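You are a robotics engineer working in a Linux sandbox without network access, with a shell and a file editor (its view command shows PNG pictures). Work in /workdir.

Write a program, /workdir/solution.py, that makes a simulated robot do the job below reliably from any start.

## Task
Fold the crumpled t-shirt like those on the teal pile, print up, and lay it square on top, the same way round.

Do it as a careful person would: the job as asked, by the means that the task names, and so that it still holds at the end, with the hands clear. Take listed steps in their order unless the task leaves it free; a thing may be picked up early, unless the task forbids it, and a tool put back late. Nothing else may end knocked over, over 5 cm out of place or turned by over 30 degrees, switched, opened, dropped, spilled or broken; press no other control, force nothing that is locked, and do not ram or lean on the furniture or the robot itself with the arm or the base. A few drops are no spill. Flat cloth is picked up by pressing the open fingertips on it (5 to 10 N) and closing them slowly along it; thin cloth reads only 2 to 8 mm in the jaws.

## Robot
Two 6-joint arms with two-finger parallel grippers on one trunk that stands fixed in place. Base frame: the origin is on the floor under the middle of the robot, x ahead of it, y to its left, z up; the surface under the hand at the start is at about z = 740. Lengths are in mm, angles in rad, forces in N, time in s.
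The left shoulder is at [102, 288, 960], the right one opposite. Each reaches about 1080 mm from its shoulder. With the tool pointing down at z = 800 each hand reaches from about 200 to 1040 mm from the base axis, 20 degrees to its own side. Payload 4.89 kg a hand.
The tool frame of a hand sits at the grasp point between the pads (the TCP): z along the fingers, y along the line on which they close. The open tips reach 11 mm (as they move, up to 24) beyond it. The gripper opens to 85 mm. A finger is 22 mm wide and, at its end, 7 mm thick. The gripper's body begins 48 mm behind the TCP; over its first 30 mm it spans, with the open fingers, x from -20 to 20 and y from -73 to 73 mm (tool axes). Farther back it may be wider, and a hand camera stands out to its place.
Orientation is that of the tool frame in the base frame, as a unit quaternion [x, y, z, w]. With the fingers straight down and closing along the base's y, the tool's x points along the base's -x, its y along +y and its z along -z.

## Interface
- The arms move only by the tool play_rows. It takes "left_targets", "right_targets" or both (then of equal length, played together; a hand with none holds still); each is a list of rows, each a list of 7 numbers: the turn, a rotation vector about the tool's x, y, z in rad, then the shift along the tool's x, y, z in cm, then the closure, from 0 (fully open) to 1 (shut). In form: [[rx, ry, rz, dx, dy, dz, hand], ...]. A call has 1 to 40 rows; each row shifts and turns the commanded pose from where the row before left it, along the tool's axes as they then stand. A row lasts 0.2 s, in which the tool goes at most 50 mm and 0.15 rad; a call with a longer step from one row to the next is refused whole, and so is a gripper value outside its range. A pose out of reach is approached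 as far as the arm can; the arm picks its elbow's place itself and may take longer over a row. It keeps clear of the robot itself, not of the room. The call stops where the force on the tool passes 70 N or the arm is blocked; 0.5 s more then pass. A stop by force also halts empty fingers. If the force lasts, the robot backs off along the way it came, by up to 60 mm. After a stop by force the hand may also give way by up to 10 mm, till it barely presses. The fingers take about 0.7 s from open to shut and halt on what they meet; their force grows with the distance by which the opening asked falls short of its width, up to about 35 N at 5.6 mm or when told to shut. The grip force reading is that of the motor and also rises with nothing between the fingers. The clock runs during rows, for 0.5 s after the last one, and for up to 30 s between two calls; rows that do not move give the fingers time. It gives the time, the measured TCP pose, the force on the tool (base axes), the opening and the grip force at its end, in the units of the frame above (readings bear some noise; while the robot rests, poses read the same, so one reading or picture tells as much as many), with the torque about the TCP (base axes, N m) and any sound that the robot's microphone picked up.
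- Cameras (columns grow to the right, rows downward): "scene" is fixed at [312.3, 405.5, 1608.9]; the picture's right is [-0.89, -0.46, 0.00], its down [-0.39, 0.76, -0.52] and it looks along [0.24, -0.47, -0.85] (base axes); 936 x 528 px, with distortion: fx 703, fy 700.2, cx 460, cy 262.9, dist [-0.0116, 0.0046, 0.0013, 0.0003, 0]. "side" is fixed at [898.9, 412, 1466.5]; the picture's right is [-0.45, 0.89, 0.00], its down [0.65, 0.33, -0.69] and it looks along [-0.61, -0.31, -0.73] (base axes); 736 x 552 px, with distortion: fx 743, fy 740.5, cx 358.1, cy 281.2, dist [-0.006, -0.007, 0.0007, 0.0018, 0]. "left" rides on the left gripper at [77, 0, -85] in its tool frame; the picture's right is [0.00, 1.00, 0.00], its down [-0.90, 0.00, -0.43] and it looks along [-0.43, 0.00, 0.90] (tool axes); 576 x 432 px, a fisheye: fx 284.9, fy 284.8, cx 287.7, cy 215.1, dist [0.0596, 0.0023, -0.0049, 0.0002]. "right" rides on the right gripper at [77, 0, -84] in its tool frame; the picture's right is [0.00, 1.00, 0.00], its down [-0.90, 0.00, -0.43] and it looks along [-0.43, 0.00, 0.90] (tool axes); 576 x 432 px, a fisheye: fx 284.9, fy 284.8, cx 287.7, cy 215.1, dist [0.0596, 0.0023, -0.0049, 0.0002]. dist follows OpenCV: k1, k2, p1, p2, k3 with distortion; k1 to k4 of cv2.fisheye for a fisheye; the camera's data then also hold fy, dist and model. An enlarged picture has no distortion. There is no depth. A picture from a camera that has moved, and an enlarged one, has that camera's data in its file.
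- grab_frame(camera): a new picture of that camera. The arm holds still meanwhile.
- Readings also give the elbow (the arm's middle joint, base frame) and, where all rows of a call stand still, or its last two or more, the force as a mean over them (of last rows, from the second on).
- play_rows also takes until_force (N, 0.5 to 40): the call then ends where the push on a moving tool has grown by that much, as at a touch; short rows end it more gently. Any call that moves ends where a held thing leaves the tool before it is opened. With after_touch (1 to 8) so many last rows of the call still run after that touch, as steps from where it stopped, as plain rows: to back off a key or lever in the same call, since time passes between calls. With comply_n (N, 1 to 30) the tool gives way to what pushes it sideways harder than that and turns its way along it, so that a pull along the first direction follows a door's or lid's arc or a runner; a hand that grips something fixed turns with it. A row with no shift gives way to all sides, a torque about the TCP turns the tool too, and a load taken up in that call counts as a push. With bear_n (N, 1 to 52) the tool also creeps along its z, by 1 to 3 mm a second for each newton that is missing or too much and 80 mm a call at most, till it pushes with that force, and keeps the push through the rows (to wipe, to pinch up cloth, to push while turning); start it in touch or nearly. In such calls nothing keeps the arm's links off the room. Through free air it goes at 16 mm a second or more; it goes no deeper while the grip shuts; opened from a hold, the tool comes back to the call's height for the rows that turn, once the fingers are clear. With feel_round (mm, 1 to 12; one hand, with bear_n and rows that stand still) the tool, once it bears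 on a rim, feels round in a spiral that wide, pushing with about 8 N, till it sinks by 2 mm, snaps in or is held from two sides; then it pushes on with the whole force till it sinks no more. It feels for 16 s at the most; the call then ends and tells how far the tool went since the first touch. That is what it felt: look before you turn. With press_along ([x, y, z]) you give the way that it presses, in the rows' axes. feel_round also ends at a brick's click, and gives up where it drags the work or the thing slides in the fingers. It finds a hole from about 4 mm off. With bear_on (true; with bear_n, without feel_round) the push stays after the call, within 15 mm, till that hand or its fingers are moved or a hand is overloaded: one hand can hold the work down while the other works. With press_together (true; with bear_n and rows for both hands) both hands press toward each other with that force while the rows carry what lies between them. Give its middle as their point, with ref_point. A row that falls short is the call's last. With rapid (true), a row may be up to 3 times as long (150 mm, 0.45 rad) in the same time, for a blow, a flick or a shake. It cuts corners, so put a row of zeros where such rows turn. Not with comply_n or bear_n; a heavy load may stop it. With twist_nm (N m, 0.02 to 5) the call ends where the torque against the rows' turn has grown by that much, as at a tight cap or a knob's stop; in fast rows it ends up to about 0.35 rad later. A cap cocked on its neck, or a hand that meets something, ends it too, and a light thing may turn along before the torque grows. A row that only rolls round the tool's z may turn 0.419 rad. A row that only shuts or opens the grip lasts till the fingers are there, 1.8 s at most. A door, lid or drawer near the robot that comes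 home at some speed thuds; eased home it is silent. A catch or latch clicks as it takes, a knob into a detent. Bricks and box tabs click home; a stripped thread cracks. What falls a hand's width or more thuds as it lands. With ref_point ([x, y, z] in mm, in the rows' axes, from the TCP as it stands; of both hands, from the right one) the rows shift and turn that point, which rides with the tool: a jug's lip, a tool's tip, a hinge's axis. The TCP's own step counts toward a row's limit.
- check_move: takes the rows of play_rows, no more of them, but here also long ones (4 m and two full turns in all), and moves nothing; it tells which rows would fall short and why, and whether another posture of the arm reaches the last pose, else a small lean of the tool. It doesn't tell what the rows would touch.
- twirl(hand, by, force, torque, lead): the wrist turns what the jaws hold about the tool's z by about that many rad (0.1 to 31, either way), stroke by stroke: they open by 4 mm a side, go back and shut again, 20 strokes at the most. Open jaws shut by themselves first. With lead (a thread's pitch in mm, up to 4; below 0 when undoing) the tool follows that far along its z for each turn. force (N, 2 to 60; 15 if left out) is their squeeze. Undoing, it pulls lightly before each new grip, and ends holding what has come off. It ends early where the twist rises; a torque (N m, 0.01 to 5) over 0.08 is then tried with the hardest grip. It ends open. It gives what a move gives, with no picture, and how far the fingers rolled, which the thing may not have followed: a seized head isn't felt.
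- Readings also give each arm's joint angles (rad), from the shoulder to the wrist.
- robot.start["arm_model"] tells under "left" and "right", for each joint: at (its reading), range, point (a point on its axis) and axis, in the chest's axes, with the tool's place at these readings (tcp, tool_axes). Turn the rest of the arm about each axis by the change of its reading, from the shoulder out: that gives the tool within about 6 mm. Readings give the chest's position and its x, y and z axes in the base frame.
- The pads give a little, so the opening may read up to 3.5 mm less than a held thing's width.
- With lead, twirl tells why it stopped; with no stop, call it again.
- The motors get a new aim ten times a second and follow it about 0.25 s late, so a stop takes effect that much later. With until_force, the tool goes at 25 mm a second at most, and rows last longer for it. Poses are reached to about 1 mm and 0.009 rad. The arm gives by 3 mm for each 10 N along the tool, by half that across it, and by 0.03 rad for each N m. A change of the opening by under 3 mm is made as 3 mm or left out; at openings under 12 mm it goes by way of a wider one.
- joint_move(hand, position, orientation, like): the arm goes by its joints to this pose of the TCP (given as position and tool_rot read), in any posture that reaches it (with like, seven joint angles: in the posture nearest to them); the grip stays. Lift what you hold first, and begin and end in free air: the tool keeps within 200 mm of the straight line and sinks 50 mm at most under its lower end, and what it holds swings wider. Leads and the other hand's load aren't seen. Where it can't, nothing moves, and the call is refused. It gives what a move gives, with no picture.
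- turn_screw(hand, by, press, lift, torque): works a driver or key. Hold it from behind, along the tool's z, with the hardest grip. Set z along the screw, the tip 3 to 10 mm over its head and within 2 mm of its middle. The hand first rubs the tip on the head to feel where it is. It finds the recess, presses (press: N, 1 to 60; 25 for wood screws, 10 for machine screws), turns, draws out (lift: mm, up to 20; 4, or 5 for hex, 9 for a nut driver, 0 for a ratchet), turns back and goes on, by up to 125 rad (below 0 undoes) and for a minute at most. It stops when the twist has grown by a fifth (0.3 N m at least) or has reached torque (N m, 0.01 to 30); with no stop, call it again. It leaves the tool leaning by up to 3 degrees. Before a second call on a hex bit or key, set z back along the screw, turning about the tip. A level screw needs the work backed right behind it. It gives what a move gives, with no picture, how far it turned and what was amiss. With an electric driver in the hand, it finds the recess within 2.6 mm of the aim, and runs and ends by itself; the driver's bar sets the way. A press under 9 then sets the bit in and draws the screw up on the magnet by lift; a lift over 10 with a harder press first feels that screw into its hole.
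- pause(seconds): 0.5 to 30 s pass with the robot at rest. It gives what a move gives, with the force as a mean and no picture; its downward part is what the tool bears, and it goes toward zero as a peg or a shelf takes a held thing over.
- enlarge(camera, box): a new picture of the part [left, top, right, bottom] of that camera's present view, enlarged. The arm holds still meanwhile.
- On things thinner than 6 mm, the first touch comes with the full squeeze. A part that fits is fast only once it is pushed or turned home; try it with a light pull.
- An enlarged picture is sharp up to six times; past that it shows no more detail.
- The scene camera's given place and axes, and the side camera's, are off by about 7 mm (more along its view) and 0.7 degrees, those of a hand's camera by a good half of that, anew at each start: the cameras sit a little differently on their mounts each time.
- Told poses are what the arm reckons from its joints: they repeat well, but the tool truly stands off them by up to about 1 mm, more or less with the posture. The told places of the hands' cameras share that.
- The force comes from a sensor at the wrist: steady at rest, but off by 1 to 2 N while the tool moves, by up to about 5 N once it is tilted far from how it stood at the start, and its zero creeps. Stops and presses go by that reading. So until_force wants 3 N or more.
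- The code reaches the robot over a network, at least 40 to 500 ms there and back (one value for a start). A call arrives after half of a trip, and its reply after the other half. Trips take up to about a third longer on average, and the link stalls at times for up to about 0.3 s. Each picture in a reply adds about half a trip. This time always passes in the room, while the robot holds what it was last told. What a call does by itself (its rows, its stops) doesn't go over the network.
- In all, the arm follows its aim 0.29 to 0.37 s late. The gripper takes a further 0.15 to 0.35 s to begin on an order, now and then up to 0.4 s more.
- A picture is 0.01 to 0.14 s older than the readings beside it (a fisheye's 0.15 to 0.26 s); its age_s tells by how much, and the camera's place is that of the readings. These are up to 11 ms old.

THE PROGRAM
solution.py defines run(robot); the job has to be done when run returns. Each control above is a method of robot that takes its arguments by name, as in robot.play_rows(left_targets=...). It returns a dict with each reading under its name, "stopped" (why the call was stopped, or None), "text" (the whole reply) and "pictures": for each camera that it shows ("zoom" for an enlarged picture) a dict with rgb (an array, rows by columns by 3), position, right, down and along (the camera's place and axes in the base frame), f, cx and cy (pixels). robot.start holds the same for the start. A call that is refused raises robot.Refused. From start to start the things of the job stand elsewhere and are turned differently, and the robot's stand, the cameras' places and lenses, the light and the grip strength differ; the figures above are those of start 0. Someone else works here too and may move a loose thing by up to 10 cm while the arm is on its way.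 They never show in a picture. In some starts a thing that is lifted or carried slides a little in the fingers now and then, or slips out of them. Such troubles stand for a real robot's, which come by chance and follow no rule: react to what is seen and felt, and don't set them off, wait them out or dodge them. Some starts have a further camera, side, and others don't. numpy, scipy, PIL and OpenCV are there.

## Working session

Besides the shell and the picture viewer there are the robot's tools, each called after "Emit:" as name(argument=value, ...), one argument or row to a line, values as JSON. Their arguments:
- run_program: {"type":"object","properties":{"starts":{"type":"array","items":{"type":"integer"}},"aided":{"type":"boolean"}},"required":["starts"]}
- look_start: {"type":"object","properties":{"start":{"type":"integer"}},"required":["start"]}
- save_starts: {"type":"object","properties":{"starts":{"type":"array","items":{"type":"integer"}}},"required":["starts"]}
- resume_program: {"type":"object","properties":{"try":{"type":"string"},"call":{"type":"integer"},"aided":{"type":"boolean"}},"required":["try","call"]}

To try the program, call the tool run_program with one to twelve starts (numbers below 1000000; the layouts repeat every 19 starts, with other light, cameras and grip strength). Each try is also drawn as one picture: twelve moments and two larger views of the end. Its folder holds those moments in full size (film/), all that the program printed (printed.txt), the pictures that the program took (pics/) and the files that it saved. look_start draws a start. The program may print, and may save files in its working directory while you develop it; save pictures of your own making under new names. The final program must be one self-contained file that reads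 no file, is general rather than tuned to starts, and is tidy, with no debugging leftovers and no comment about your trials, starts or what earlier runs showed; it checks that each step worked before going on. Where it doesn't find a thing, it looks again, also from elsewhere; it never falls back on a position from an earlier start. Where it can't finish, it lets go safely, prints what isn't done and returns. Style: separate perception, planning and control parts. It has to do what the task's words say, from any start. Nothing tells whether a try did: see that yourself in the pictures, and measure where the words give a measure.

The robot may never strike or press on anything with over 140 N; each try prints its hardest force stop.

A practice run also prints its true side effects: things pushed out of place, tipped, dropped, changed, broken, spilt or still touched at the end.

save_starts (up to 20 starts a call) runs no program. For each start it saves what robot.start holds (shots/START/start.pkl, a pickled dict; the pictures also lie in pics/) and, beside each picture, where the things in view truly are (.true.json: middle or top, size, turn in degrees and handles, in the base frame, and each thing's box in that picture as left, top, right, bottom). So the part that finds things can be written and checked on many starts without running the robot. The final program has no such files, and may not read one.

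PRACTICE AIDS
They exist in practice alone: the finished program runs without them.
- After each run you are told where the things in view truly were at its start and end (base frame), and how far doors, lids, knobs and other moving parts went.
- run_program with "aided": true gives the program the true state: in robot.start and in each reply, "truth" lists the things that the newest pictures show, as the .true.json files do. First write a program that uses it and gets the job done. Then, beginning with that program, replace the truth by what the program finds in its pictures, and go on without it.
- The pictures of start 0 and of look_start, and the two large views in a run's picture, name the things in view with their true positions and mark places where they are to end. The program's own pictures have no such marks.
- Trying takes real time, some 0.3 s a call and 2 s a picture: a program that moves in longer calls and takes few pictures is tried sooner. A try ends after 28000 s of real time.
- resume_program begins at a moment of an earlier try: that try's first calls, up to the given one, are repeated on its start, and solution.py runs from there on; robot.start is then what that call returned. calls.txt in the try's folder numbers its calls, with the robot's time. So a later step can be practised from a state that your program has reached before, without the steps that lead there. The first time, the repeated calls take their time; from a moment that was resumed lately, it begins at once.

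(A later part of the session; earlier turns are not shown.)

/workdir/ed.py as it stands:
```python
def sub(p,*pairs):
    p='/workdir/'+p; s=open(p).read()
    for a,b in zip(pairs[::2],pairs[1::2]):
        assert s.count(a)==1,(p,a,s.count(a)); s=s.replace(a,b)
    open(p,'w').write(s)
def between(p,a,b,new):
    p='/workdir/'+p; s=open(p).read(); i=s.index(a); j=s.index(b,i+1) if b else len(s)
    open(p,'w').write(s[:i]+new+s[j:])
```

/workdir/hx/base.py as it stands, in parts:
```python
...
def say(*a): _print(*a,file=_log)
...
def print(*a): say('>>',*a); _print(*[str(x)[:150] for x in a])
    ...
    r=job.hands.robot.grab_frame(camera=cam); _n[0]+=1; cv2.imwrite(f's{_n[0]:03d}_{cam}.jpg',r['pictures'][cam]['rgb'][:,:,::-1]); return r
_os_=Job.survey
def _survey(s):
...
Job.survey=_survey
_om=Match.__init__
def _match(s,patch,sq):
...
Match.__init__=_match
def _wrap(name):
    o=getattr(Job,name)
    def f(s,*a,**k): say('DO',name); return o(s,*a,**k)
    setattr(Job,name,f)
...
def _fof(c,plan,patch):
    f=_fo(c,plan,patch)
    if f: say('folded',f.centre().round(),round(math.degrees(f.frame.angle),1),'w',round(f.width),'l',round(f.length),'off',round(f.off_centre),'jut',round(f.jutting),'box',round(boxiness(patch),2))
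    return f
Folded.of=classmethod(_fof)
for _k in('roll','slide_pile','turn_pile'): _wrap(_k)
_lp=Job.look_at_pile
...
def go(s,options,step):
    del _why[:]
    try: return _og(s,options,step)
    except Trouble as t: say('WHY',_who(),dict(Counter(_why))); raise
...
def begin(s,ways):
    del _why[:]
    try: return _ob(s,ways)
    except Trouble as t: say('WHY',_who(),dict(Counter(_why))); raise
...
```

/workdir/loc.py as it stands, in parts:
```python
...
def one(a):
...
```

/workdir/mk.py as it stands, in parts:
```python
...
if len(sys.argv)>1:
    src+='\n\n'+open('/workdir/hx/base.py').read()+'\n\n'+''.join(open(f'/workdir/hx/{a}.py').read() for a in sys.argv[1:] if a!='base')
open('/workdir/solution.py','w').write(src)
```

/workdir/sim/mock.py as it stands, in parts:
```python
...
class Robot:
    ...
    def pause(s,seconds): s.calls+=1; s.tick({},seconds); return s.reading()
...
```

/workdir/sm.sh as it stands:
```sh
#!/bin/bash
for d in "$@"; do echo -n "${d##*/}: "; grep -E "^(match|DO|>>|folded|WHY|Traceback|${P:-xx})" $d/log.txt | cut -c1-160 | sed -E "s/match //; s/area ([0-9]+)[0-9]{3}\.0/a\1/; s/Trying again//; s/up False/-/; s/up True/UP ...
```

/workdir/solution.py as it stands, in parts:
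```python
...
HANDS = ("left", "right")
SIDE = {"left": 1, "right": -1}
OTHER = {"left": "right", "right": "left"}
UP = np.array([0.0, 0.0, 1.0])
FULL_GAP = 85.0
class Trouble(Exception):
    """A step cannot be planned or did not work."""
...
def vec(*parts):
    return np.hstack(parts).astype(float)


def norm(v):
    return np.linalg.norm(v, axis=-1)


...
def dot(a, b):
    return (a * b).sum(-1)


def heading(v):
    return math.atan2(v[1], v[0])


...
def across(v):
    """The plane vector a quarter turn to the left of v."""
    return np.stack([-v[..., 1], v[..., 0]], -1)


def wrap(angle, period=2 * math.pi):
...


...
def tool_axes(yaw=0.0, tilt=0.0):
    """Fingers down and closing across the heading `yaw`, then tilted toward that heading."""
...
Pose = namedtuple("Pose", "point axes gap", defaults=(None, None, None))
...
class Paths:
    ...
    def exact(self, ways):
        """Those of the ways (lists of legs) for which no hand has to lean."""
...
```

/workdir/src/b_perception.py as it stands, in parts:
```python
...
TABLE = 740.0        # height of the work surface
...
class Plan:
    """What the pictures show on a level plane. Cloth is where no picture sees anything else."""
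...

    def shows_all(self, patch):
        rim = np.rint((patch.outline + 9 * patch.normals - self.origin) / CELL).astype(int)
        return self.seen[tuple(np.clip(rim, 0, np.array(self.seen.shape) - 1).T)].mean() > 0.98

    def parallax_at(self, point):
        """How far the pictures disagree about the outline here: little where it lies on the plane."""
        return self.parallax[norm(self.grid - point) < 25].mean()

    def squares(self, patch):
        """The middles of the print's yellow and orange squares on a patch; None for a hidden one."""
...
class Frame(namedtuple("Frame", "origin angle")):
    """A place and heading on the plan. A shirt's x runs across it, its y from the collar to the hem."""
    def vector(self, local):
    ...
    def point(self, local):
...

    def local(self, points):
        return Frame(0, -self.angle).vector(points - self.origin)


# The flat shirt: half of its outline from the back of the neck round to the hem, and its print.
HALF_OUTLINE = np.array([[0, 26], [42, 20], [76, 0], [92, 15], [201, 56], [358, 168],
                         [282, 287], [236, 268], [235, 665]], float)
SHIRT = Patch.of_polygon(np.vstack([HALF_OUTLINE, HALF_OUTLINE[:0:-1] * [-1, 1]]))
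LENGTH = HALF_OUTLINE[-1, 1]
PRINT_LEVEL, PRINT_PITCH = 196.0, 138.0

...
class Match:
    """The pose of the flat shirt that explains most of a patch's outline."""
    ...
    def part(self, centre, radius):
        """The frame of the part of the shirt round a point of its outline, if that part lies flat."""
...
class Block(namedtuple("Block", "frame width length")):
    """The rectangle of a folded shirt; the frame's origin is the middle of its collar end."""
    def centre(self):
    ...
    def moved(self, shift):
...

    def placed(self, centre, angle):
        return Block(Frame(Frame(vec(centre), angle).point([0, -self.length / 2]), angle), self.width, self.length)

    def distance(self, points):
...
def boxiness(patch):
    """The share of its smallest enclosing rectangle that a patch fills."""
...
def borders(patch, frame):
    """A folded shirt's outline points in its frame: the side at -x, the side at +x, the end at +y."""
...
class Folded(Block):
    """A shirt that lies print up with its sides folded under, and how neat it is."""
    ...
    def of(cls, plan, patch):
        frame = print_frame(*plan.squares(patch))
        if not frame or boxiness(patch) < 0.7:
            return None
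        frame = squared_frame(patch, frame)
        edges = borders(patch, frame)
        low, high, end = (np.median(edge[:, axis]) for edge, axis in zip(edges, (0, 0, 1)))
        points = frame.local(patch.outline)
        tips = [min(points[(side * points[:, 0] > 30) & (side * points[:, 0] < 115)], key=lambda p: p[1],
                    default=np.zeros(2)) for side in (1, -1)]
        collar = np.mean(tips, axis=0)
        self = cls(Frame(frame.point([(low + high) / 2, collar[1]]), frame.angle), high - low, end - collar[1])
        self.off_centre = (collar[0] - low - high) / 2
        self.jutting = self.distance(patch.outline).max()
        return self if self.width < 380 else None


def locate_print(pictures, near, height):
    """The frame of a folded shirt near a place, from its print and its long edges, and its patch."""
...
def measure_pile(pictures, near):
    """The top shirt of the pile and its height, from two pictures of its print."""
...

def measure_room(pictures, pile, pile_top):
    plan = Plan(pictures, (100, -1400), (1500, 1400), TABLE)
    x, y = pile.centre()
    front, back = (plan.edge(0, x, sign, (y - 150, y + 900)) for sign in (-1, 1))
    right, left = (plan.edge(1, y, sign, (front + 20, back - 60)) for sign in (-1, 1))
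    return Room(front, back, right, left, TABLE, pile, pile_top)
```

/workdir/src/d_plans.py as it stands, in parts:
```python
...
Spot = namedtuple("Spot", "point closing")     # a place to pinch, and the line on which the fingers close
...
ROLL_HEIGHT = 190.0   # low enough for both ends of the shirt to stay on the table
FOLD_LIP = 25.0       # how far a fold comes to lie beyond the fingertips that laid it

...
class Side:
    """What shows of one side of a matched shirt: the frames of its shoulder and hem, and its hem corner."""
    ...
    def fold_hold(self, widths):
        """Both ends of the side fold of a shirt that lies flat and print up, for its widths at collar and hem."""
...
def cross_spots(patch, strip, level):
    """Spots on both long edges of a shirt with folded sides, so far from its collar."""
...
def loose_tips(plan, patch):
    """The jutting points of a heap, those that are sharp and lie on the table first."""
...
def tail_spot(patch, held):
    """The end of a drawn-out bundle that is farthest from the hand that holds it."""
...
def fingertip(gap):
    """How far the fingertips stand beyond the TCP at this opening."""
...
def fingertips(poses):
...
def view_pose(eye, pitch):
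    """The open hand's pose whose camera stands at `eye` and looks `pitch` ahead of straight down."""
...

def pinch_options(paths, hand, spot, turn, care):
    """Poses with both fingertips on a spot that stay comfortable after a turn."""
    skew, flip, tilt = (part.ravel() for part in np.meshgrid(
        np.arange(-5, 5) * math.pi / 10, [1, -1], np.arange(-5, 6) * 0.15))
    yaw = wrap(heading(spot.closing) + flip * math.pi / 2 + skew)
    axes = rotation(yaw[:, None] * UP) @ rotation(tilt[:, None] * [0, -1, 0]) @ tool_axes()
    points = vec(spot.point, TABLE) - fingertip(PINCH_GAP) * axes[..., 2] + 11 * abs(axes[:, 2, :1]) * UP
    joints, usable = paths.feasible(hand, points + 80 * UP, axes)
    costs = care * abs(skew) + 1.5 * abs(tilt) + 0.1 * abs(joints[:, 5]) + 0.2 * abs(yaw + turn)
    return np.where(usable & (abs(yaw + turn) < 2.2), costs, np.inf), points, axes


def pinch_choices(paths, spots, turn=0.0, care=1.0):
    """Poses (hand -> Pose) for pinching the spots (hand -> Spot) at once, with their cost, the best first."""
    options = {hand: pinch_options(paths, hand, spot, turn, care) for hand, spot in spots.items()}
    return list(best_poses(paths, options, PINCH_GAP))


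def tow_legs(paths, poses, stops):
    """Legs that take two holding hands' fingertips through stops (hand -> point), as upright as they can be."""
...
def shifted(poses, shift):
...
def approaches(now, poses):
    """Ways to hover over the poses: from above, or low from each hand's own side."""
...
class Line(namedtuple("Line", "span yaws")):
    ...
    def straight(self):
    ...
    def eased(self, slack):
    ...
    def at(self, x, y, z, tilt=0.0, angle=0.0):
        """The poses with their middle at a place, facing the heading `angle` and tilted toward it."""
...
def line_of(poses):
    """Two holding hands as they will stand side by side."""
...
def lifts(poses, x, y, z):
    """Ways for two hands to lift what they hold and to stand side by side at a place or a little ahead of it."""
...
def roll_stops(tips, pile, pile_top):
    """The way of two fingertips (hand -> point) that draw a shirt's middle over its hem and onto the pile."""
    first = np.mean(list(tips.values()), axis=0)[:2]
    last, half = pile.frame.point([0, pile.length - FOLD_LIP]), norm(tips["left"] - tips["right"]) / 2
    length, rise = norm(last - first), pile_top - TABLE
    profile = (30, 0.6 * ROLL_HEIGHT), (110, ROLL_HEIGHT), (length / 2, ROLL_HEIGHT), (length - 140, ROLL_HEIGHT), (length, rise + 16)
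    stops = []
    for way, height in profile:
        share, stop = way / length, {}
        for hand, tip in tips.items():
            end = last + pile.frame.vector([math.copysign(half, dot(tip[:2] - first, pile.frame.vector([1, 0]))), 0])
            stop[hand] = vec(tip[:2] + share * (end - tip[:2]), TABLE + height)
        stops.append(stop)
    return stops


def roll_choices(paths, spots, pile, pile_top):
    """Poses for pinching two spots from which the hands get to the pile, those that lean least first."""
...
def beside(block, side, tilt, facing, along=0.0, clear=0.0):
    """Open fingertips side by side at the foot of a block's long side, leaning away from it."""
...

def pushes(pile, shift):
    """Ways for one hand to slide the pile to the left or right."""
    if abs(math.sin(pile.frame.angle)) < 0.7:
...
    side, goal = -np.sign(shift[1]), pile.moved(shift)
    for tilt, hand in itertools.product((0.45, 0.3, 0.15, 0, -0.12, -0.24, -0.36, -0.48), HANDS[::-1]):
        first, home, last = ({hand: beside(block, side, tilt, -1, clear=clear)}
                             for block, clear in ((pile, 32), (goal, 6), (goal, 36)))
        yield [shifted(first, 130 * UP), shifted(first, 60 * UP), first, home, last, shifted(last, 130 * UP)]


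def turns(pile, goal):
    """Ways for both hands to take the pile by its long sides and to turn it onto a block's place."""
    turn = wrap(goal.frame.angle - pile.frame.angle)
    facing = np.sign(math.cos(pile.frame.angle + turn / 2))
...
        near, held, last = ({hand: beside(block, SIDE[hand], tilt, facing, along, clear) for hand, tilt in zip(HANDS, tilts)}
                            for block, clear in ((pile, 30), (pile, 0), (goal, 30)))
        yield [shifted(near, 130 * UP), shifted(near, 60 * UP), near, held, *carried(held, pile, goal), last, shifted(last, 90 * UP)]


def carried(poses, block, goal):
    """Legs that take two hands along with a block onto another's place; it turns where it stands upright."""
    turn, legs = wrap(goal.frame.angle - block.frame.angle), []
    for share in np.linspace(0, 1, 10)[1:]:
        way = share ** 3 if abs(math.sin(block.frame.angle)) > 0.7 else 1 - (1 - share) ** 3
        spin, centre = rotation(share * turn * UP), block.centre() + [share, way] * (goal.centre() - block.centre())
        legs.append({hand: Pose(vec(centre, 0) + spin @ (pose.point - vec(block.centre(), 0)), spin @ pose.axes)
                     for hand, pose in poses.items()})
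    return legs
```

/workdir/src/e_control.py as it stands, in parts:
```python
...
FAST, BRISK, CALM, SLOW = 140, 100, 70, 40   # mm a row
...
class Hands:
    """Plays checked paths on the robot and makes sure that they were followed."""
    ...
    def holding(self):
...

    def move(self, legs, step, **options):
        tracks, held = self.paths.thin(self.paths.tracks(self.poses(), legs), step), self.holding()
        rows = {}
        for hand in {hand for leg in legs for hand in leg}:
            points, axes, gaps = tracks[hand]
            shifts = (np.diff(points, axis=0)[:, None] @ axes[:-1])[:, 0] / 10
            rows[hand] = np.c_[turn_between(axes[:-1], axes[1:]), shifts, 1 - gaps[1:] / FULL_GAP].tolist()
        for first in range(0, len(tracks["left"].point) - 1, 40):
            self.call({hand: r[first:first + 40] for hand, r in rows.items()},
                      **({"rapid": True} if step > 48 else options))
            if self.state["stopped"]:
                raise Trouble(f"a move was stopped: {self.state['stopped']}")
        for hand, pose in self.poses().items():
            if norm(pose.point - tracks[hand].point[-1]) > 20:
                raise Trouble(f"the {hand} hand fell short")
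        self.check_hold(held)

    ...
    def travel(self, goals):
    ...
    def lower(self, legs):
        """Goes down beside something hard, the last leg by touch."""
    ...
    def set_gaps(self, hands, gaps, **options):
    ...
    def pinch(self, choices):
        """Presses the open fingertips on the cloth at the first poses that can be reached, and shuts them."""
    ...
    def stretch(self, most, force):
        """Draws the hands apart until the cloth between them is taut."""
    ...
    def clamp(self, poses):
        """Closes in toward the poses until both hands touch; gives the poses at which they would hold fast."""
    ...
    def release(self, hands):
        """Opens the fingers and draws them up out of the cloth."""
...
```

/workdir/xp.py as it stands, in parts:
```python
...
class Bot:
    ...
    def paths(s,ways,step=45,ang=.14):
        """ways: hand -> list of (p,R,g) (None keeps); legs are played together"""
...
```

```bash
cd /workdir; export OMP_NUM_THREADS=1; cp -r src /tmp/src_020; python3 - <<'EOF'
from ed import *
# ---- perception
sub('src/b_perception.py','''    def local(self, points):
        return Frame(0, -self.angle).vector(points - self.origin)
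''','''    def local(self, points):
        return Frame(0, -self.angle).vector(points - self.origin)

    def relative(self, frame):
        """Another frame as seen from this one."""
        return Frame(self.local(frame.origin), wrap(frame.angle - self.angle))

    def absolute(self, frame):
        return Frame(self.point(frame.origin), self.angle + frame.angle)
''')
between('src/b_perception.py','    def shows_all(','    def parallax_at(','')
sub('src/b_perception.py','''    def placed(self''','''    def at_y(self, y):
        return self.moved([0, y - self.centre()[1]])

    def upright(self):
        """Whether its collar points ahead, as on the pile at its own place, rather than sideways."""
        return abs(math.sin(self.frame.angle)) > 0.7

    def placed(self''',
'''        return self if self.width < 380 else None
''','''        self.fill = boxiness(patch)
        return self if self.width < 380 else None

    def flaw(self, width):
        """The worst fault of a shirt whose sides are folded to a width, as a share of what may pass."""
        return max(abs(self.width - width) / 16, abs(self.off_centre) / 13, self.jutting / 16,
                   abs(self.length - LENGTH) / 35, (0.96 - self.fill) / 0.08)
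''',
'''def measure_room(''','''def stacking_flaw(pile, frame, patch):
    """The worst fault of a shirt on the pile, from its frame and the outline of both, as a share of what may pass."""
    aside, ahead = pile.frame.local(frame.point([0, PRINT_LEVEL])) - [0, PRINT_LEVEL]
    edges = borders(patch, frame)
    jutting = [np.percentile(sign * edge[:, axis], 98) - np.median(sign * edge[:, axis])
               for edge, axis, sign in zip(edges, (0, 0, 1), (-1, 1, 1))]
    return max(abs(aside) / 22, abs(ahead) / 30, abs(wrap(frame.angle - pile.frame.angle)) / 0.08,
               pile.distance(patch.outline).max() / 27, max(jutting) / 15)


def measure_room(''')
# ---- plans
between('src/d_plans.py','def pushes(','def turns(','''def pushes(pile, y):
    """Ways for one hand to slide the pile to the left or right."""
    if not pile.upright():
        pile = Block(None, pile.length + 10, pile.width).placed(pile.centre(), wrap(pile.frame.angle, math.pi) + math.pi / 2)
    side, goal = np.sign(pile.centre()[1] - y), pile.at_y(y)
    for tilt, hand in itertools.product((0.12, 0, -0.12, -0.24, -0.36, -0.48), HANDS[::-1]):
        first, home, last = ({hand: beside(block, side, tilt, -1, clear=clear)}
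                             for block, clear in ((pile, 32), (goal, 5), (goal, 35)))
        yield [shifted(first, 130 * UP), shifted(first, 65 * UP), first, home, last, shifted(last, 130 * UP)]


''')
sub('src/d_plans.py','''    for tilts, along in itertools.product(((0.25, 0.25), (0.1, 0.25), (0.25, 0.1), (0.1, 0.1), (0, 0), (-0.12, 0)), (0, 55, 110, -55)):''',
'''    leans = (0.12, 0.12), (0, 0.12), (0.12, 0), (0, 0), (-0.12, 0), (0, -0.12)
    for tilts, along in itertools.product(leans, (0, 55, 110, -55)):''',
'yield [shifted(near, 130 * UP), shifted(near, 60 * UP), near,','yield [shifted(near, 100 * UP), shifted(near, 65 * UP), near,','shifted(last, 90 * UP)]','shifted(last, 100 * UP)]',
'if abs(math.sin(block.frame.angle)) > 0.7 else','if block.upright() else',
'FOLD_LIP = 25.0       # how far a fold comes to lie beyond the fingertips that laid it','FOLD_LIP = 15.0       # how far inside the end of the pile the fingertips let go of the last fold',
'(length, rise + 16)','(length, rise + 26)',
'def pinch_options(paths, hand, spot, turn, care):','def pinch_options(paths, hand, spot, turn, care, floor):','vec(spot.point, TABLE) - fingertip','vec(spot.point, floor) - fingertip',
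'def pinch_choices(paths, spots, turn=0.0, care=1.0):','def pinch_choices(paths, spots, turn=0.0, care=1.0, floor=TABLE):','pinch_options(paths, hand, spot, turn, care) for','pinch_options(paths, hand, spot, turn, care, floor) for')
# ---- control
sub('src/e_control.py','''    def move(self''','''    def settle(self):
        self.state = self.robot.pause(seconds=1)

    def move(self''')
EOF
cat > src/f_job.py <<'EOF'
# --------------------------------------------------------------------------
# The job
# --------------------------------------------------------------------------

TIP = fingertip(0)
ROUNDS = 26                               # looks at the loose shirt, each followed by one step
STRIP_WIDTHS = np.array([292.0, 274.0])   # between the side folds, at the collar and at the hem
FOLD_LEVEL = 362.0                        # from the collar to where the last fold is pinched
SHIRT_HEIGHT = 20.0                       # of a folded shirt


class Bench:
    """The table and the pile on it: finds them, looks at them and moves the pile about."""

    def __init__(self, hands):
        self.hands, self.paths = hands, hands.paths
        self.room = None
        self.home = None                        # where the pile belongs
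        self.park = None                        # where it waits while the shirt is spread
        self.under = Frame(np.zeros(2), 0.0)    # the pile's frame as seen from the print on top

    def note(self, **changes):
        self.room = self.paths.room = self.room._replace(**changes)

    def survey(self):
        for middle in (0, -250, 250):
            pictures = []
            for pitch in (0.35, 0.75):
                self.hands.travel({hand: view_pose((400, middle + SIDE[hand] * 330, z), pitch) for hand in HANDS}
                                  for z in (1480, 1400, 1300))
                pictures += self.hands.pictures(HANDS)
            patches = Plan(pictures, (100, -1400), (1500, 1400)).patches()
            for patch in sorted(patches, key=lambda p: -boxiness(p))[:2]:
                try:
                    pile, top = measure_pile(self.close_pictures(patch.centre), patch.centre)
                    if top < TABLE + 12 or pile.length > 480:
                        raise Trouble("that is not the pile")
                    self.room = self.paths.room = measure_room(pictures, pile, top)
                    self.home = self.park = pile
                    return
                except Trouble as trouble:
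                    print(f"Looking again: {trouble}.")
        raise Trouble("the pile and its table were not found")

    def close_pictures(self, near):
        """Two pictures of a place by one hand, with the other hand out of the way."""
        hand, pictures = HANDS[int(near[1] < 0)], []
        aside = view_pose((400, -SIDE[hand] * 450, 1400), 0.5)
        for y in near[1] - SIDE[hand] * np.array([220, -20] if abs(near[1]) > 280 else [60, -180]):
            self.hands.travel({hand: view_pose((x, y, 1270), math.atan2(near[0] - x, 500) + 0.2), OTHER[hand]: aside}
                              for x in np.maximum(near[0] - [60, 140, 220], 330))
            pictures += self.hands.pictures([hand])
        return pictures

    def top_shirt(self, height):
        """The frame of the shirt on top of the pile, and the patch of cloth there."""
        near = self.room.pile.centre()
        return locate_print(self.close_pictures(near), near, height)

    def find_pile(self):
        frame = self.top_shirt(self.room.pile_top - 4)[0]
        self.note(pile=self.room.pile._replace(frame=frame.absolute(self.under)))
        return self.room.pile

    def look(self, middle, hands=HANDS):
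        """The plan of the table, seen from above a y."""
        room, offset = self.room, 240 * (len(hands) - 1)
        x = np.clip(room.front + 130, 330, 450)
        self.hands.travel({hand: view_pose((x, share * middle + SIDE[hand] * offset, z),
                                           math.atan2(room.front - 60 - x, z - TABLE) + 0.72) for hand in hands}
                          for z in (1480, 1400, 1300) for share in (1, 0.7, 0.3))
        return Plan(self.hands.pictures(hands), (room.front - 12, room.right), (room.back, room.left))

    def loose_shirt(self, y, hands=HANDS):
        """The plan and the cloth beside the pile, looking first at `y` and then from elsewhere."""
        for middle in (y, self.middle() - 200, self.middle() + 200):
            plan = self.look(middle, hands)
            patches = plan.patches(self.room.pile.distance(plan.grid) > 30)
            if patches:
                return plan, patches[0]
        return None, None

    def side(self):
        """+1 where the pile waits on the left of the shirt, -1 on the right."""
        return 1 if self.park.centre()[1] > (self.room.left + self.room.right) / 2 else -1

    def cramped(self):
        """Whether the table ends too soon on the left for both hands to reach a pile on the shirt's right."""
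        return self.side() < 0 and self.room.left < 540

    def free(self):
        """The ends of the table's free part, from right to left."""
        edge = self.park.centre()[1] - self.side() * 180
        return (self.room.right, edge) if self.side() > 0 else (edge, self.room.left)

    def middle(self):
        """The y at which both hands best work on the free part of the table."""
        right, left = self.free()
        return np.clip(0, right + 410, left - 400)

    def lane(self):
        """Where the shirt is to lie once its sides are folded: along the table, its hem toward the pile."""
        room, width = self.room, STRIP_WIDTHS[0]
        y = np.clip(330, room.right + 985, room.left - 345) if self.side() < 0 else min(-400, room.left - 745)
        return Block(None, width, LENGTH).placed((max(room.front + 30, 380) + width / 2, y), math.pi * (self.side() < 0))

    @contextmanager
    def handling_pile(self):
        """Lets the hands come close to the pile."""
        self.paths.room = self.room._replace(pile_top=TABLE)
        try:
            yield
        finally:
            self.paths.room = self.room

    def slide_pile(self, y):
        pile = self.room.pile
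        if abs(y - pile.centre()[1]) < 15:
            return
        with self.handling_pile():
            legs = self.hands.begin(self.paths.exact(pushes(pile, y)))
            self.hands.lower(legs)
            (hand, goal), = legs[2].items()
            try:
                self.hands.move(legs[2:3], 25)
            finally:
                self.room = self.room._replace(pile=pile.at_y(y + self.hands.poses()[hand].point[1] - goal.point[1]))
            self.hands.move(legs[3:], SLOW)

    def turn_pile(self, goal):
        pile = self.room.pile
        with self.handling_pile():
            legs = self.hands.begin(self.paths.exact(turns(pile, goal)))
            self.hands.lower(legs)
            held = self.hands.clamp(legs[2])
            grip = frame_between(held).relative(pile.frame)
            grip.origin[0] = 0
            grip = grip._replace(angle=0.0)
            try:
                self.hands.move([held] + carried(held, pile._replace(frame=frame_between(held).absolute(grip)), goal), 30)
            finally:
                self.room = self.room._replace(pile=pile._replace(frame=frame_between(self.hands.poses()).absolute(grip)))
            self.hands.move(legs[-2:], SLOW)

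    def fetch_pile(self, strip):
        """Brings the pile to the hem of a shirt whose sides are folded, the same way round."""
        pile = self.find_pile()
        if self.park is self.home:
            self.home = self.park = pile
        stand = pile._replace(frame=strip.frame.absolute(Frame([0, strip.length + 22], 0)))
        self.slide_pile(stand.centre()[1] + self.side() * 70)
        self.find_pile()
        self.turn_pile(stand)
        held = self.room.pile
        aside, ahead = held.frame.local(self.find_pile().centre()) - [0, held.length / 2]
        if abs(aside) < 20:
            self.note(pile=held.moved(held.frame.vector([0, ahead])))

    def return_pile(self, goal):
        """Takes the pile to its own or its waiting place, until it is seen to stand there."""
        for _ in range(3):
            pile = self.room.pile
            if abs(wrap(pile.frame.angle - goal.frame.angle)) > 0.15 or abs(pile.centre()[0] - goal.centre()[0]) > 20:
                bays = pile.centre()[1] + self.side() * 70 * (not pile.upright()), self.side() * 120
                for y in bays:
                    if any(self.paths.exact(turns(self.room.pile, goal.at_y(y)))):
                        break
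                    self.slide_pile(bays[1])
                self.turn_pile(goal.at_y(y))
            self.slide_pile(goal.centre()[1])
            pile = self.find_pile()
            if norm(pile.centre() - goal.centre()) < 25 and abs(wrap(pile.frame.angle - goal.frame.angle)) < 0.15:
                return
        raise Trouble("the pile is not back at its place")


class Job:
    """Looks at the shirt, takes the step that its state calls for, and looks again."""

    def __init__(self, robot):
        self.hands = Hands(robot)
        self.paths = self.hands.paths
        self.bench = Bench(self.hands)
        self.tried = Counter()
        self.pile_out = False   # the pile has left its waiting place
        self.stacked = False    # the shirt lies well on it

    def order(self):
        """The hand on the side of the collar and the hand on the side of the hem."""
        return HANDS[::-self.bench.side()]

    # Opening the shirt out

    def pair_choices(self, hold, hang, care=1.0):
        """Poses for pinching a hold from which the cloth can be lifted to hang."""
        spots, now = dict(zip(self.order(), hold.spots)), self.hands.poses()
        turn = wrap(math.pi / 2 - heading(spots["left"].point - spots["right"].point))
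        choices = pinch_choices(self.paths, spots, turn, care) if abs(turn) < 2 else []
        usable = (poses for _, poses in choices
                  if self.paths.first(now, approaches(now, poses)) and self.paths.first(poses, lifts(poses, *hang)))
        return list(itertools.islice(usable, 1))

    def spreading(self, depth):
        """Where cloth that hangs so far is to hang before it is spread, and the x at which it is to end."""
        room = self.bench.room
        end = min(max(room.front - 60, 360) + depth, room.back - 80)
        return (max(end - depth - 130, 320), self.bench.middle(), TABLE + depth + TIP + 40), end

    def spread(self, most, depth):
        """Hangs the cloth taut between both hands and drags it flat onto the table, away from the robot."""
        hang, end = self.spreading(depth)
        self.hands.go(lifts(self.hands.poses(), *hang), BRISK)
        self.hands.stretch(most, 3)
        line = line_of(self.hands.poses()).eased(10)
        self.hands.go(([turned.at(x - 50, hang[1], TABLE + 70), turned.at(x, hang[1], TABLE + 40)]
                       for x in end - np.arange(0, 300, 25) for turned in (line, line.straight())), CALM)
        self.hands.release(HANDS)

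    def hang(self, hand, y):
        """Lifts the shirt clear of the table with one hand, as near to a y as that hand gets; gives the place."""
        room, other = self.bench.room, OTHER[hand]
        x, now = np.clip(room.front + 280, 520, 680), self.hands.poses()
        rest = {other: Pose(vec(330, max(SIDE[other] * 620, room.right + 230), 1300), tool_axes(), FULL_GAP)}
        self.hands.go(([{hand: Pose(now[hand].point + rise * UP), **rest},
                        {hand: Pose(vec(x - nearer, y + SIDE[hand] * along, TABLE + 850), tool_axes())}]
                       for rise in (100, 0) for along in range(0, 1100, 60) for nearer in (0, 80)), FAST)
        return x, self.hands.poses()[hand].point[1]

    def draw_out(self, hand):
        """Hangs the shirt from one hand, lays it out long, takes its lowest end too and spreads it."""
        bench, other, side = self.bench, OTHER[hand], SIDE[hand]
        x, first = self.hang(hand, bench.free()[side < 0] + side * 110)
        last = np.clip(first + side * 830, bench.room.right + 250, bench.room.left - 110)
        self.hands.go(([{hand: Pose(vec(x, last - side * short, TABLE + 100), tool_axes())}]
                       for short in range(0, 300, 60)), BRISK)
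        held = self.hands.poses()[hand].point[:2]
        patch = bench.loose_shirt(held[1] - side * 650, [other])[1]
        if not patch:
            raise Trouble("the shirt's free end is not in view")
        self.hands.pinch(poses for _, poses in pinch_choices(self.paths, {other: tail_spot(patch, held)}))
        self.spread(860, 500)

    def open_out(self, hold):
        """Hangs the shirt from one side and spreads it; this also turns it over."""
        choices = self.pair_choices(hold, self.spreading(hold.depth)[0])
        if choices:
            self.hands.pinch(choices)
            self.spread(hold.span + 60, hold.depth)
        return bool(choices)

    def change_sides(self):
        """Holds the shirt up in the left hand while the right one slides the pile to the table's left end."""
        bench = self.bench
        self.hang("left", bench.room.left - 110)
        bench.park = bench.home.at_y(bench.room.left - 150)
        self.pile_out = True
        bench.slide_pile(bench.park.centre()[1])
        self.pile_out = False

    # Folding

    def fold_sides(self, hold, body):
        """Lifts one side fold, so that its flap falls behind, and lays the rest down in a zigzag."""
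        lane, widths = self.bench.lane(), dict(zip(self.order(), STRIP_WIDTHS + 11))
        x, y = lane.frame.point([0, LENGTH - hold.span / 2])
        left, right = (hold.spots[self.order().index(hand)].point for hand in HANDS)
        way = np.sign(dot(across(right - left), body - left))
        hang = x - way * (hold.depth - 1.5 * lane.width + 80), y, TABLE + hold.depth + TIP + 30
        choices = self.pair_choices(hold, hang, care=4)
        if not choices:
            return False
        self.hands.pinch(choices)
        self.hands.go(lifts(self.hands.poses(), *hang), BRISK)
        self.hands.stretch(hold.span + 40, 4)
        line = line_of(self.hands.poses()).eased(4)
        self.hands.move([{hand: line.at(x + way * (width / 2 + 10), y, TABLE + width + TIP + 20)[hand]
                          for hand, width in widths.items()}], 46)
        self.hands.go(([{hand: line.at(x - way * (width / 2 - 20), y, TABLE + 38, way * tilt)[hand]
                         for hand, width in widths.items()}] for tilt in (0.8, 0.4, 0)), 46)
        self.hands.release(HANDS)
        return True

    def roll(self, spots):
        """Takes a shirt with folded sides by its middle and draws it over its own hem onto the pile."""
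        pile, top = self.bench.room.pile, self.bench.room.pile_top
        self.hands.pinch(roll_choices(self.paths, spots, pile, top))
        self.hands.move([shifted(self.hands.poses(), 25 * UP)], 25)
        self.hands.stretch(0, 2.5)
        now = self.hands.poses()
        legs = tow_legs(self.paths, now, roll_stops(fingertips(now), pile, top))
        self.hands.go([legs] if legs else [], 46)
        self.hands.set_gaps(HANDS, [30])
        now, ahead = self.hands.poses(), vec(pile.frame.vector([0, 1]), 0)
        self.hands.go(([shifted(now, wipe * ahead - 6 * UP), shifted(now, wipe * ahead + 70 * UP)]
                       for wipe in (40, 20, 0)), 30)

    def stack(self, patch, strip):
        """Folds the shirt onto the pile and keeps it there if it lies well enough."""
        bench = self.bench
        self.pile_out = True
        bench.fetch_pile(strip)
        self.roll(cross_spots(patch, strip, FOLD_LEVEL))
        frame, patch = bench.top_shirt(bench.room.pile_top + SHIRT_HEIGHT - 4)
        self.tried["stack"] += 1
        if stacking_flaw(bench.room.pile, frame, patch) > self.leniency("stack"):
            raise Trouble("the shirt does not lie square on the pile")
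        bench.under, self.stacked = frame.relative(bench.room.pile.frame), True
        bench.note(pile_top=bench.room.pile_top + SHIRT_HEIGHT)

    # Deciding

    def leniency(self, what):
        return 0.85 + 0.15 * self.tried[what] ** 1.5

    def step(self):
        bench = self.bench
        plan, patch = bench.loose_shirt(bench.middle())
        if not patch:
            return self.clear_pile()
        strip = Folded.of(plan, patch)
        if strip and strip.length > 550 and abs(wrap(strip.frame.angle - bench.lane().frame.angle)) < 0.2:
            self.tried["strip"] += 1
            if strip.flaw(STRIP_WIDTHS.mean()) < self.leniency("strip") and not bench.cramped():
                return self.stack(patch, strip)
        match = Match(patch, plan.squares(patch))
        sides = [Side(match, sign) for sign in (1, -1)] if match.quality > 500 and not bench.cramped() else []
        sides.sort(key=lambda side: match.frame.vector([side.sign, 0])[0])
        if any(self.fold_sides(hold, patch.centre) for hold in (side.fold_hold(STRIP_WIDTHS - 11) for side in sides) if hold):
            self.tried["open"] = 0
            return
        self.tried["open"] += 1
        holds = [*map(Side.seam_hold, sides), *map(Side.rough_hold, sides)] if self.tried["open"] % 7 else []
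        if any(self.open_out(hold) for hold in holds if hold):
            return
        tips, skip = loose_tips(plan, patch), self.tried["tip"] % 3
        self.tried["tip"] += 1
        spots = [side.corner for side in sides if side.hem and side.corner] + tips[skip:] + tips[:skip]
        hands = ["left" if bench.cramped() else self.order()[int(not sides or match.frame.local(spot.point)[1] > 400)]
                 for spot in spots]
        grasps = [*zip(hands, spots), *zip(map(OTHER.get, hands), spots)]
        self.hands.pinch(poses for hand, spot in grasps for _, poses in pinch_choices(self.paths, {hand: spot}))
        hand = self.hands.holding()[0]
        if bench.cramped() and hand == "left":
            self.change_sides()
        self.draw_out(hand)

    def set_aside(self, hand):
        """Lets the shirt down from one hand at the far end of the table's free part."""
        bench = self.bench
        x, y = self.hang(hand, bench.lane().frame.point([0, 220])[1])
        self.hands.move([{hand: Pose(vec(x, y, TABLE + 130), tool_axes())}], BRISK)
        self.hands.release([hand])

    def clear_pile(self):
        """Takes the shirt off the pile, if it lies on it or in its way."""
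        bench, room = self.bench, self.bench.room
        plan = bench.look((room.pile.centre()[1] + bench.middle()) / 2)
        patches = plan.patches(room.pile.distance(plan.grid) > 30)
        if patches and room.pile.distance(patches[0].outline).min() > 60:
            return
        if patches:
            tips = [spot for spot in loose_tips(plan, patches[0]) if room.pile.distance(spot.point) > 80]
        grasps = [(spot, TABLE) for spot in tips] if patches else []
        grasps += [(Spot(room.pile.frame.point([0, 110]), room.pile.frame.vector([0, 1])), room.pile_top + SHIRT_HEIGHT)]
        self.hands.pinch(poses for spot, floor in grasps for hand in self.order()
                         for _, poses in pinch_choices(self.paths, {hand: spot}, floor=floor))
        self.set_aside(self.hands.holding()[0])

    def recover(self):
        """Gets on from a failed step: a shirt that hangs from one hand is kept, and the pile is put back."""
        self.hands.settle()
        now = self.hands.poses()
        high = [hand for hand in self.hands.holding() if now[hand].point[2] > TABLE + 150]
        if high:
            self.hands.set_gaps([OTHER[high[0]]], [FULL_GAP])
            (self.set_aside if self.pile_out else self.draw_out)(high[0])
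        else:
            self.hands.release(HANDS)
        if self.stacked:
            self.bench.find_pile()
        elif self.pile_out:
            self.clear_pile()
            self.bench.find_pile()
            self.bench.return_pile(self.bench.park)
            self.pile_out = False

    def work(self):
        self.bench.survey()
        troubled = False
        for _ in range(ROUNDS):
            try:
                if troubled:
                    self.recover()
                if not self.stacked:
                    self.step()
                if self.stacked:
                    return self.bench.return_pile(self.bench.home)
                troubled = False
            except Trouble as trouble:
                print(f"Trying again: {trouble}.")
                troubled = True
        raise Trouble("the shirt is not folded on the pile")


def run(robot):
    try:
        Job(robot).work()
    except Trouble as trouble:
        print(f"Not done: {trouble}.")
EOF
python3 - <<'EOF'
from ed import *
sub('src/d_plans.py','def carried(','''def frame_between(poses):
    """The frame midway between two hands, with its x toward the left one."""
    left, right = (point[:2] for point in map(fingertips(poses).get, HANDS))
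    return Frame((left + right) / 2, heading(left - right))


def carried(''')
between('hx/base.py','_os_=Job.survey','_om=Match','''_os_=Bench.survey
def _survey(s):
    _os_(s); r=s.room; say('room',np.round(r[:5]),'pile',r.pile.centre().round(),round(math.degrees(r.pile.frame.angle),1),np.round(r.pile[1:]),round(r.pile_top))
Bench.survey=_survey
''')
between('hx/base.py','def _wrap(','START=','''def _wrap(name,c=Job):
    o=getattr(c,name)
    def f(s,*a,**k): say('DO',name); return o(s,*a,**k)
    setattr(c,name,f)
for _k in('draw_out','open_out','fold_sides','roll','clear_pile','set_aside','change_sides'): _wrap(_k)
for _k in('slide_pile','turn_pile'): _wrap(_k,Bench)
''')
between('hx/base.py',"for _k in('roll','slide_pile'",'_why=[]','''_lp=Bench.find_pile
def _lap(s):
    was=s.room.pile; p=_lp(s); say('pile',p.centre().round(),round(math.degrees(p.frame.angle),1),'moved',was.frame.local(p.centre()).round()-[0,round(p.length/2)]); return p
Bench.find_pile=_lap
_sf=stacking_flaw
def stacking_flaw(pile,frame,patch):
    f=_sf(pile,frame,patch); l=pile.frame.local(patch.outline)-[0,pile.length/2]; r=pile.frame.relative(frame)
    say('STACK',round(f,2),'print',(pile.frame.local(frame.point([0,PRINT_LEVEL]))-[0,PRINT_LEVEL]).round(),round(math.degrees(r.angle),1),'box',l.min(0).round(),l.max(0).round(),'pile',np.round(pile[1:]),'jut',[round(np.percentile(g*e[:,a],98)-np.median(g*e[:,a])) for e,a,g in zip(borders(patch,frame),(0,0,1),(-1,1,1))]); return f
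_gf=Hands.pictures
def _pictures(s,hands):
    class R:
        def grab_frame(_,**k):
            r=rob.grab_frame(**k); t=[x for x in r.get('truth',[]) if 'shirt' in x['name']]
            if len(t)>1 and len(hands)==1: say('   truth',[[x['centre'],x.get('neck') or x.get('turn_deg',x.get('turn'))] for x in t])
            return r
    rob=s.robot; s.robot=R()
    try: return _gf(s,hands)
    finally: s.robot=rob
Hands.pictures=_pictures
''')
sub('hx/base.py',"'box',round(boxiness(patch),2))","'box',round(boxiness(patch),2),'flaw',round(f.flaw(STRIP_WIDTHS.mean()),2))")
EOF
cat > hx/stop.py <<'EOF'
_rc=Job.recover
def recover(s):
    s.tried['rec']+=1
    if s.tried['rec']>2 or s.hands.state['clock']>420 or s.pile_out: say('>> HARNESS STOP'); s.hands.release(HANDS); raise SystemExit
    _rc(s)
Job.recover=recover
_stp=Job.step
def step(s):
    if s.hands.state['clock']>330: say('>> HARNESS STOP'); raise SystemExit
    _stp(s)
Job.step=step
_run=run
def run(robot):
    try: _run(robot)
    except SystemExit: pass
EOF
cat > hx/easy.py <<'EOF'
Job.leniency=lambda s,w:9 if w=='stack' else 2
EOF
sed -i 's/WHY|Traceback/WHY|STACK|Traceback/' sm.sh
python3 mk.py easy; FLAT=1 timeout 570 python3 loc.py solution.py a 0:1 1:1 2:1 3:1 4:1 7:1 12:1 14:1 16:1 13:1 | grep -v '\[\] $'; P=pile W=620 ./sm.sh $(for k in 0 1 2 3 4 7 12 13 14 16; do echo loc/a_start${k}_1; done) | grep . | sed -E 's/STACK[^;]*/STACK/; s/folded[^;]*/folded/'
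```

```text
a_start0_1: 2723 UP a327 [shc, shc];fold_sides;folded;pile [ 499. -375.] 90.3 moved [2. 1.];slide;pile [ 501. -271.] 90.1 moved [-4. -2.];turn;pile [ 524. -197.] 181.0 moved [3. 0.];roll;STACK;turn;slide;pile [ 499. -372.] 85.1 moved [3. 0.];
a_start1_1: 2446 UP a321 [shc, shc];fold_sides;folded;pile [ 651. -622.] 90.6 moved [0. 1.];slide;pile [ 652. -376.] 90.6 moved [-3. -1.];turn;pile [ 582. -302.] -177.7 moved [-0. -2.];roll;STACK;turn;slide;pile [ 647. -612.] 91.2 moved [10. 4.];
a_start2_1: 2745 UP a327 [shc, shc];fold_sides;folded;pile [ 501. -326.] 90.2 moved [0. 1.];slide;pile [ 502. -213.] 90.3 moved [-6. 0.];turn;pile [ 528. -138.] 181.4 moved [0. 1.];roll;STACK;turn;slide;pile [ 504. -317.] 91.3 moved [ 9. -2.];
a_start3_1: 2524 UP a323 [shc, shc];fold_sides;folded;pile [ 445. -323.] 90.0 moved [2. 1.];slide;pile [ 444. -187.] 89.8 moved [-4. 1.];turn;pile [ 522. -105.] 180.4 moved [ 5. -8.];roll;STACK;turn;slide;pile [ 438. -319.] 92.5 moved [4. 7.];
a_start4_1: 2657 UP a325 [shc, shc];fold_sides;folded;pile [ 647. -524.] 90.1 moved [1. 2.];slide;pile [ 648. -269.] 90.0 moved [-2. -1.];turn;pile [ 586. -194.] -178.3 moved [ 3. -4.];roll;STACK;turn;slide;pile [ 643. -517.] 93.4 moved [7. 5.];
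a_start7_1: 2670 UP a326 [shc, shc];fold_sides;folded;pile [ 754. -524.] 90.4 moved [3. 1.];slide;pile [ 752. -279.] 90.3 moved [-6. 1.];turn;pile [ 701. -206.] -177.8 moved [-2. 3.];roll;STACK;turn;slide;pile [ 758. -516.] 91.3 moved [ 8. -4.];
a_start12_1: 2590 UP a324 [shc, shc];fold_sides;folded;pile [ 451. -627.] 90.1 moved [3. 1.];slide;pile [ 450. -392.] 90.3 moved [-12. 2.];turn;pile [ 537. -316.] -178.1 moved [2. 6.];roll;STACK;turn;slide;pile [ 454. -624.] 96.2 moved [ 3. -2.];
a_start13_1: 2720 UP a326 [shc, shc];fold_sides;folded;pile [ 506. -575.] 90.5 moved [2. 1.];slide;pile [ 506. -328.] 90.5 moved [-6. 0.];turn;pile [ 546. -258.] -177.4 moved [-1. 6.];roll;STACK;turn;slide;pile [ 512. -570.] 92.7 moved [ 6. -6.];
a_start14_1: 2657 UP a325 [shc, shc];change_sides;slide;draw_out;603 - a166 [, hc];draw_out;>> : the left hand has no cloth.;399 - a111 [c, ];draw_out;465 UP a104 [s, ];draw_out;499 - a93 [s, ];draw_out;1262 UP a211 [s, s];open_out;draw_out;1121 - a210 [s, sc];draw_out;903 - a178 [s, s];draw_out;865 - a184 [s, sc];open_out;1202 UP a247 [hc, s];open_out;833 - a202 [, sc];open_out;954 UP a219 [, s];open_out;826 - a200 [, s];draw_out;516 - a164 [, sc];draw_out;401 - a112 [c, hc];draw_out;390 - a96 [c, hc];draw_out;folded;479 - a115 [, s];draw_out;523 UP a85 [, ];d
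a_start16_1: 2700 UP a326 [shc, shc];change_sides;slide;WHY change_sides/slide {right arm would touch the room: 14, left hand cannot reach that far: 4};>> : the hands cannot get there.;set_aside;clear;pile [ 705. -674.] 90.4 moved [1. 1.];slide;WHY return/slide_pile {right arm would touch the room: 18};>> : the hands cannot get there.;clear;pile [ 706. -674.] 90.5 moved [0. 0.];slide;WHY return/slide_pile {right arm would touch the room: 18};>> : the hands cannot get there.;clear;pile [ 705. -674.] 90.5 moved [0. 1.];slide;WHY return/slide_pile {right arm would touch the room: 18};>> : the hands cannot get there.;clear;pile [
```

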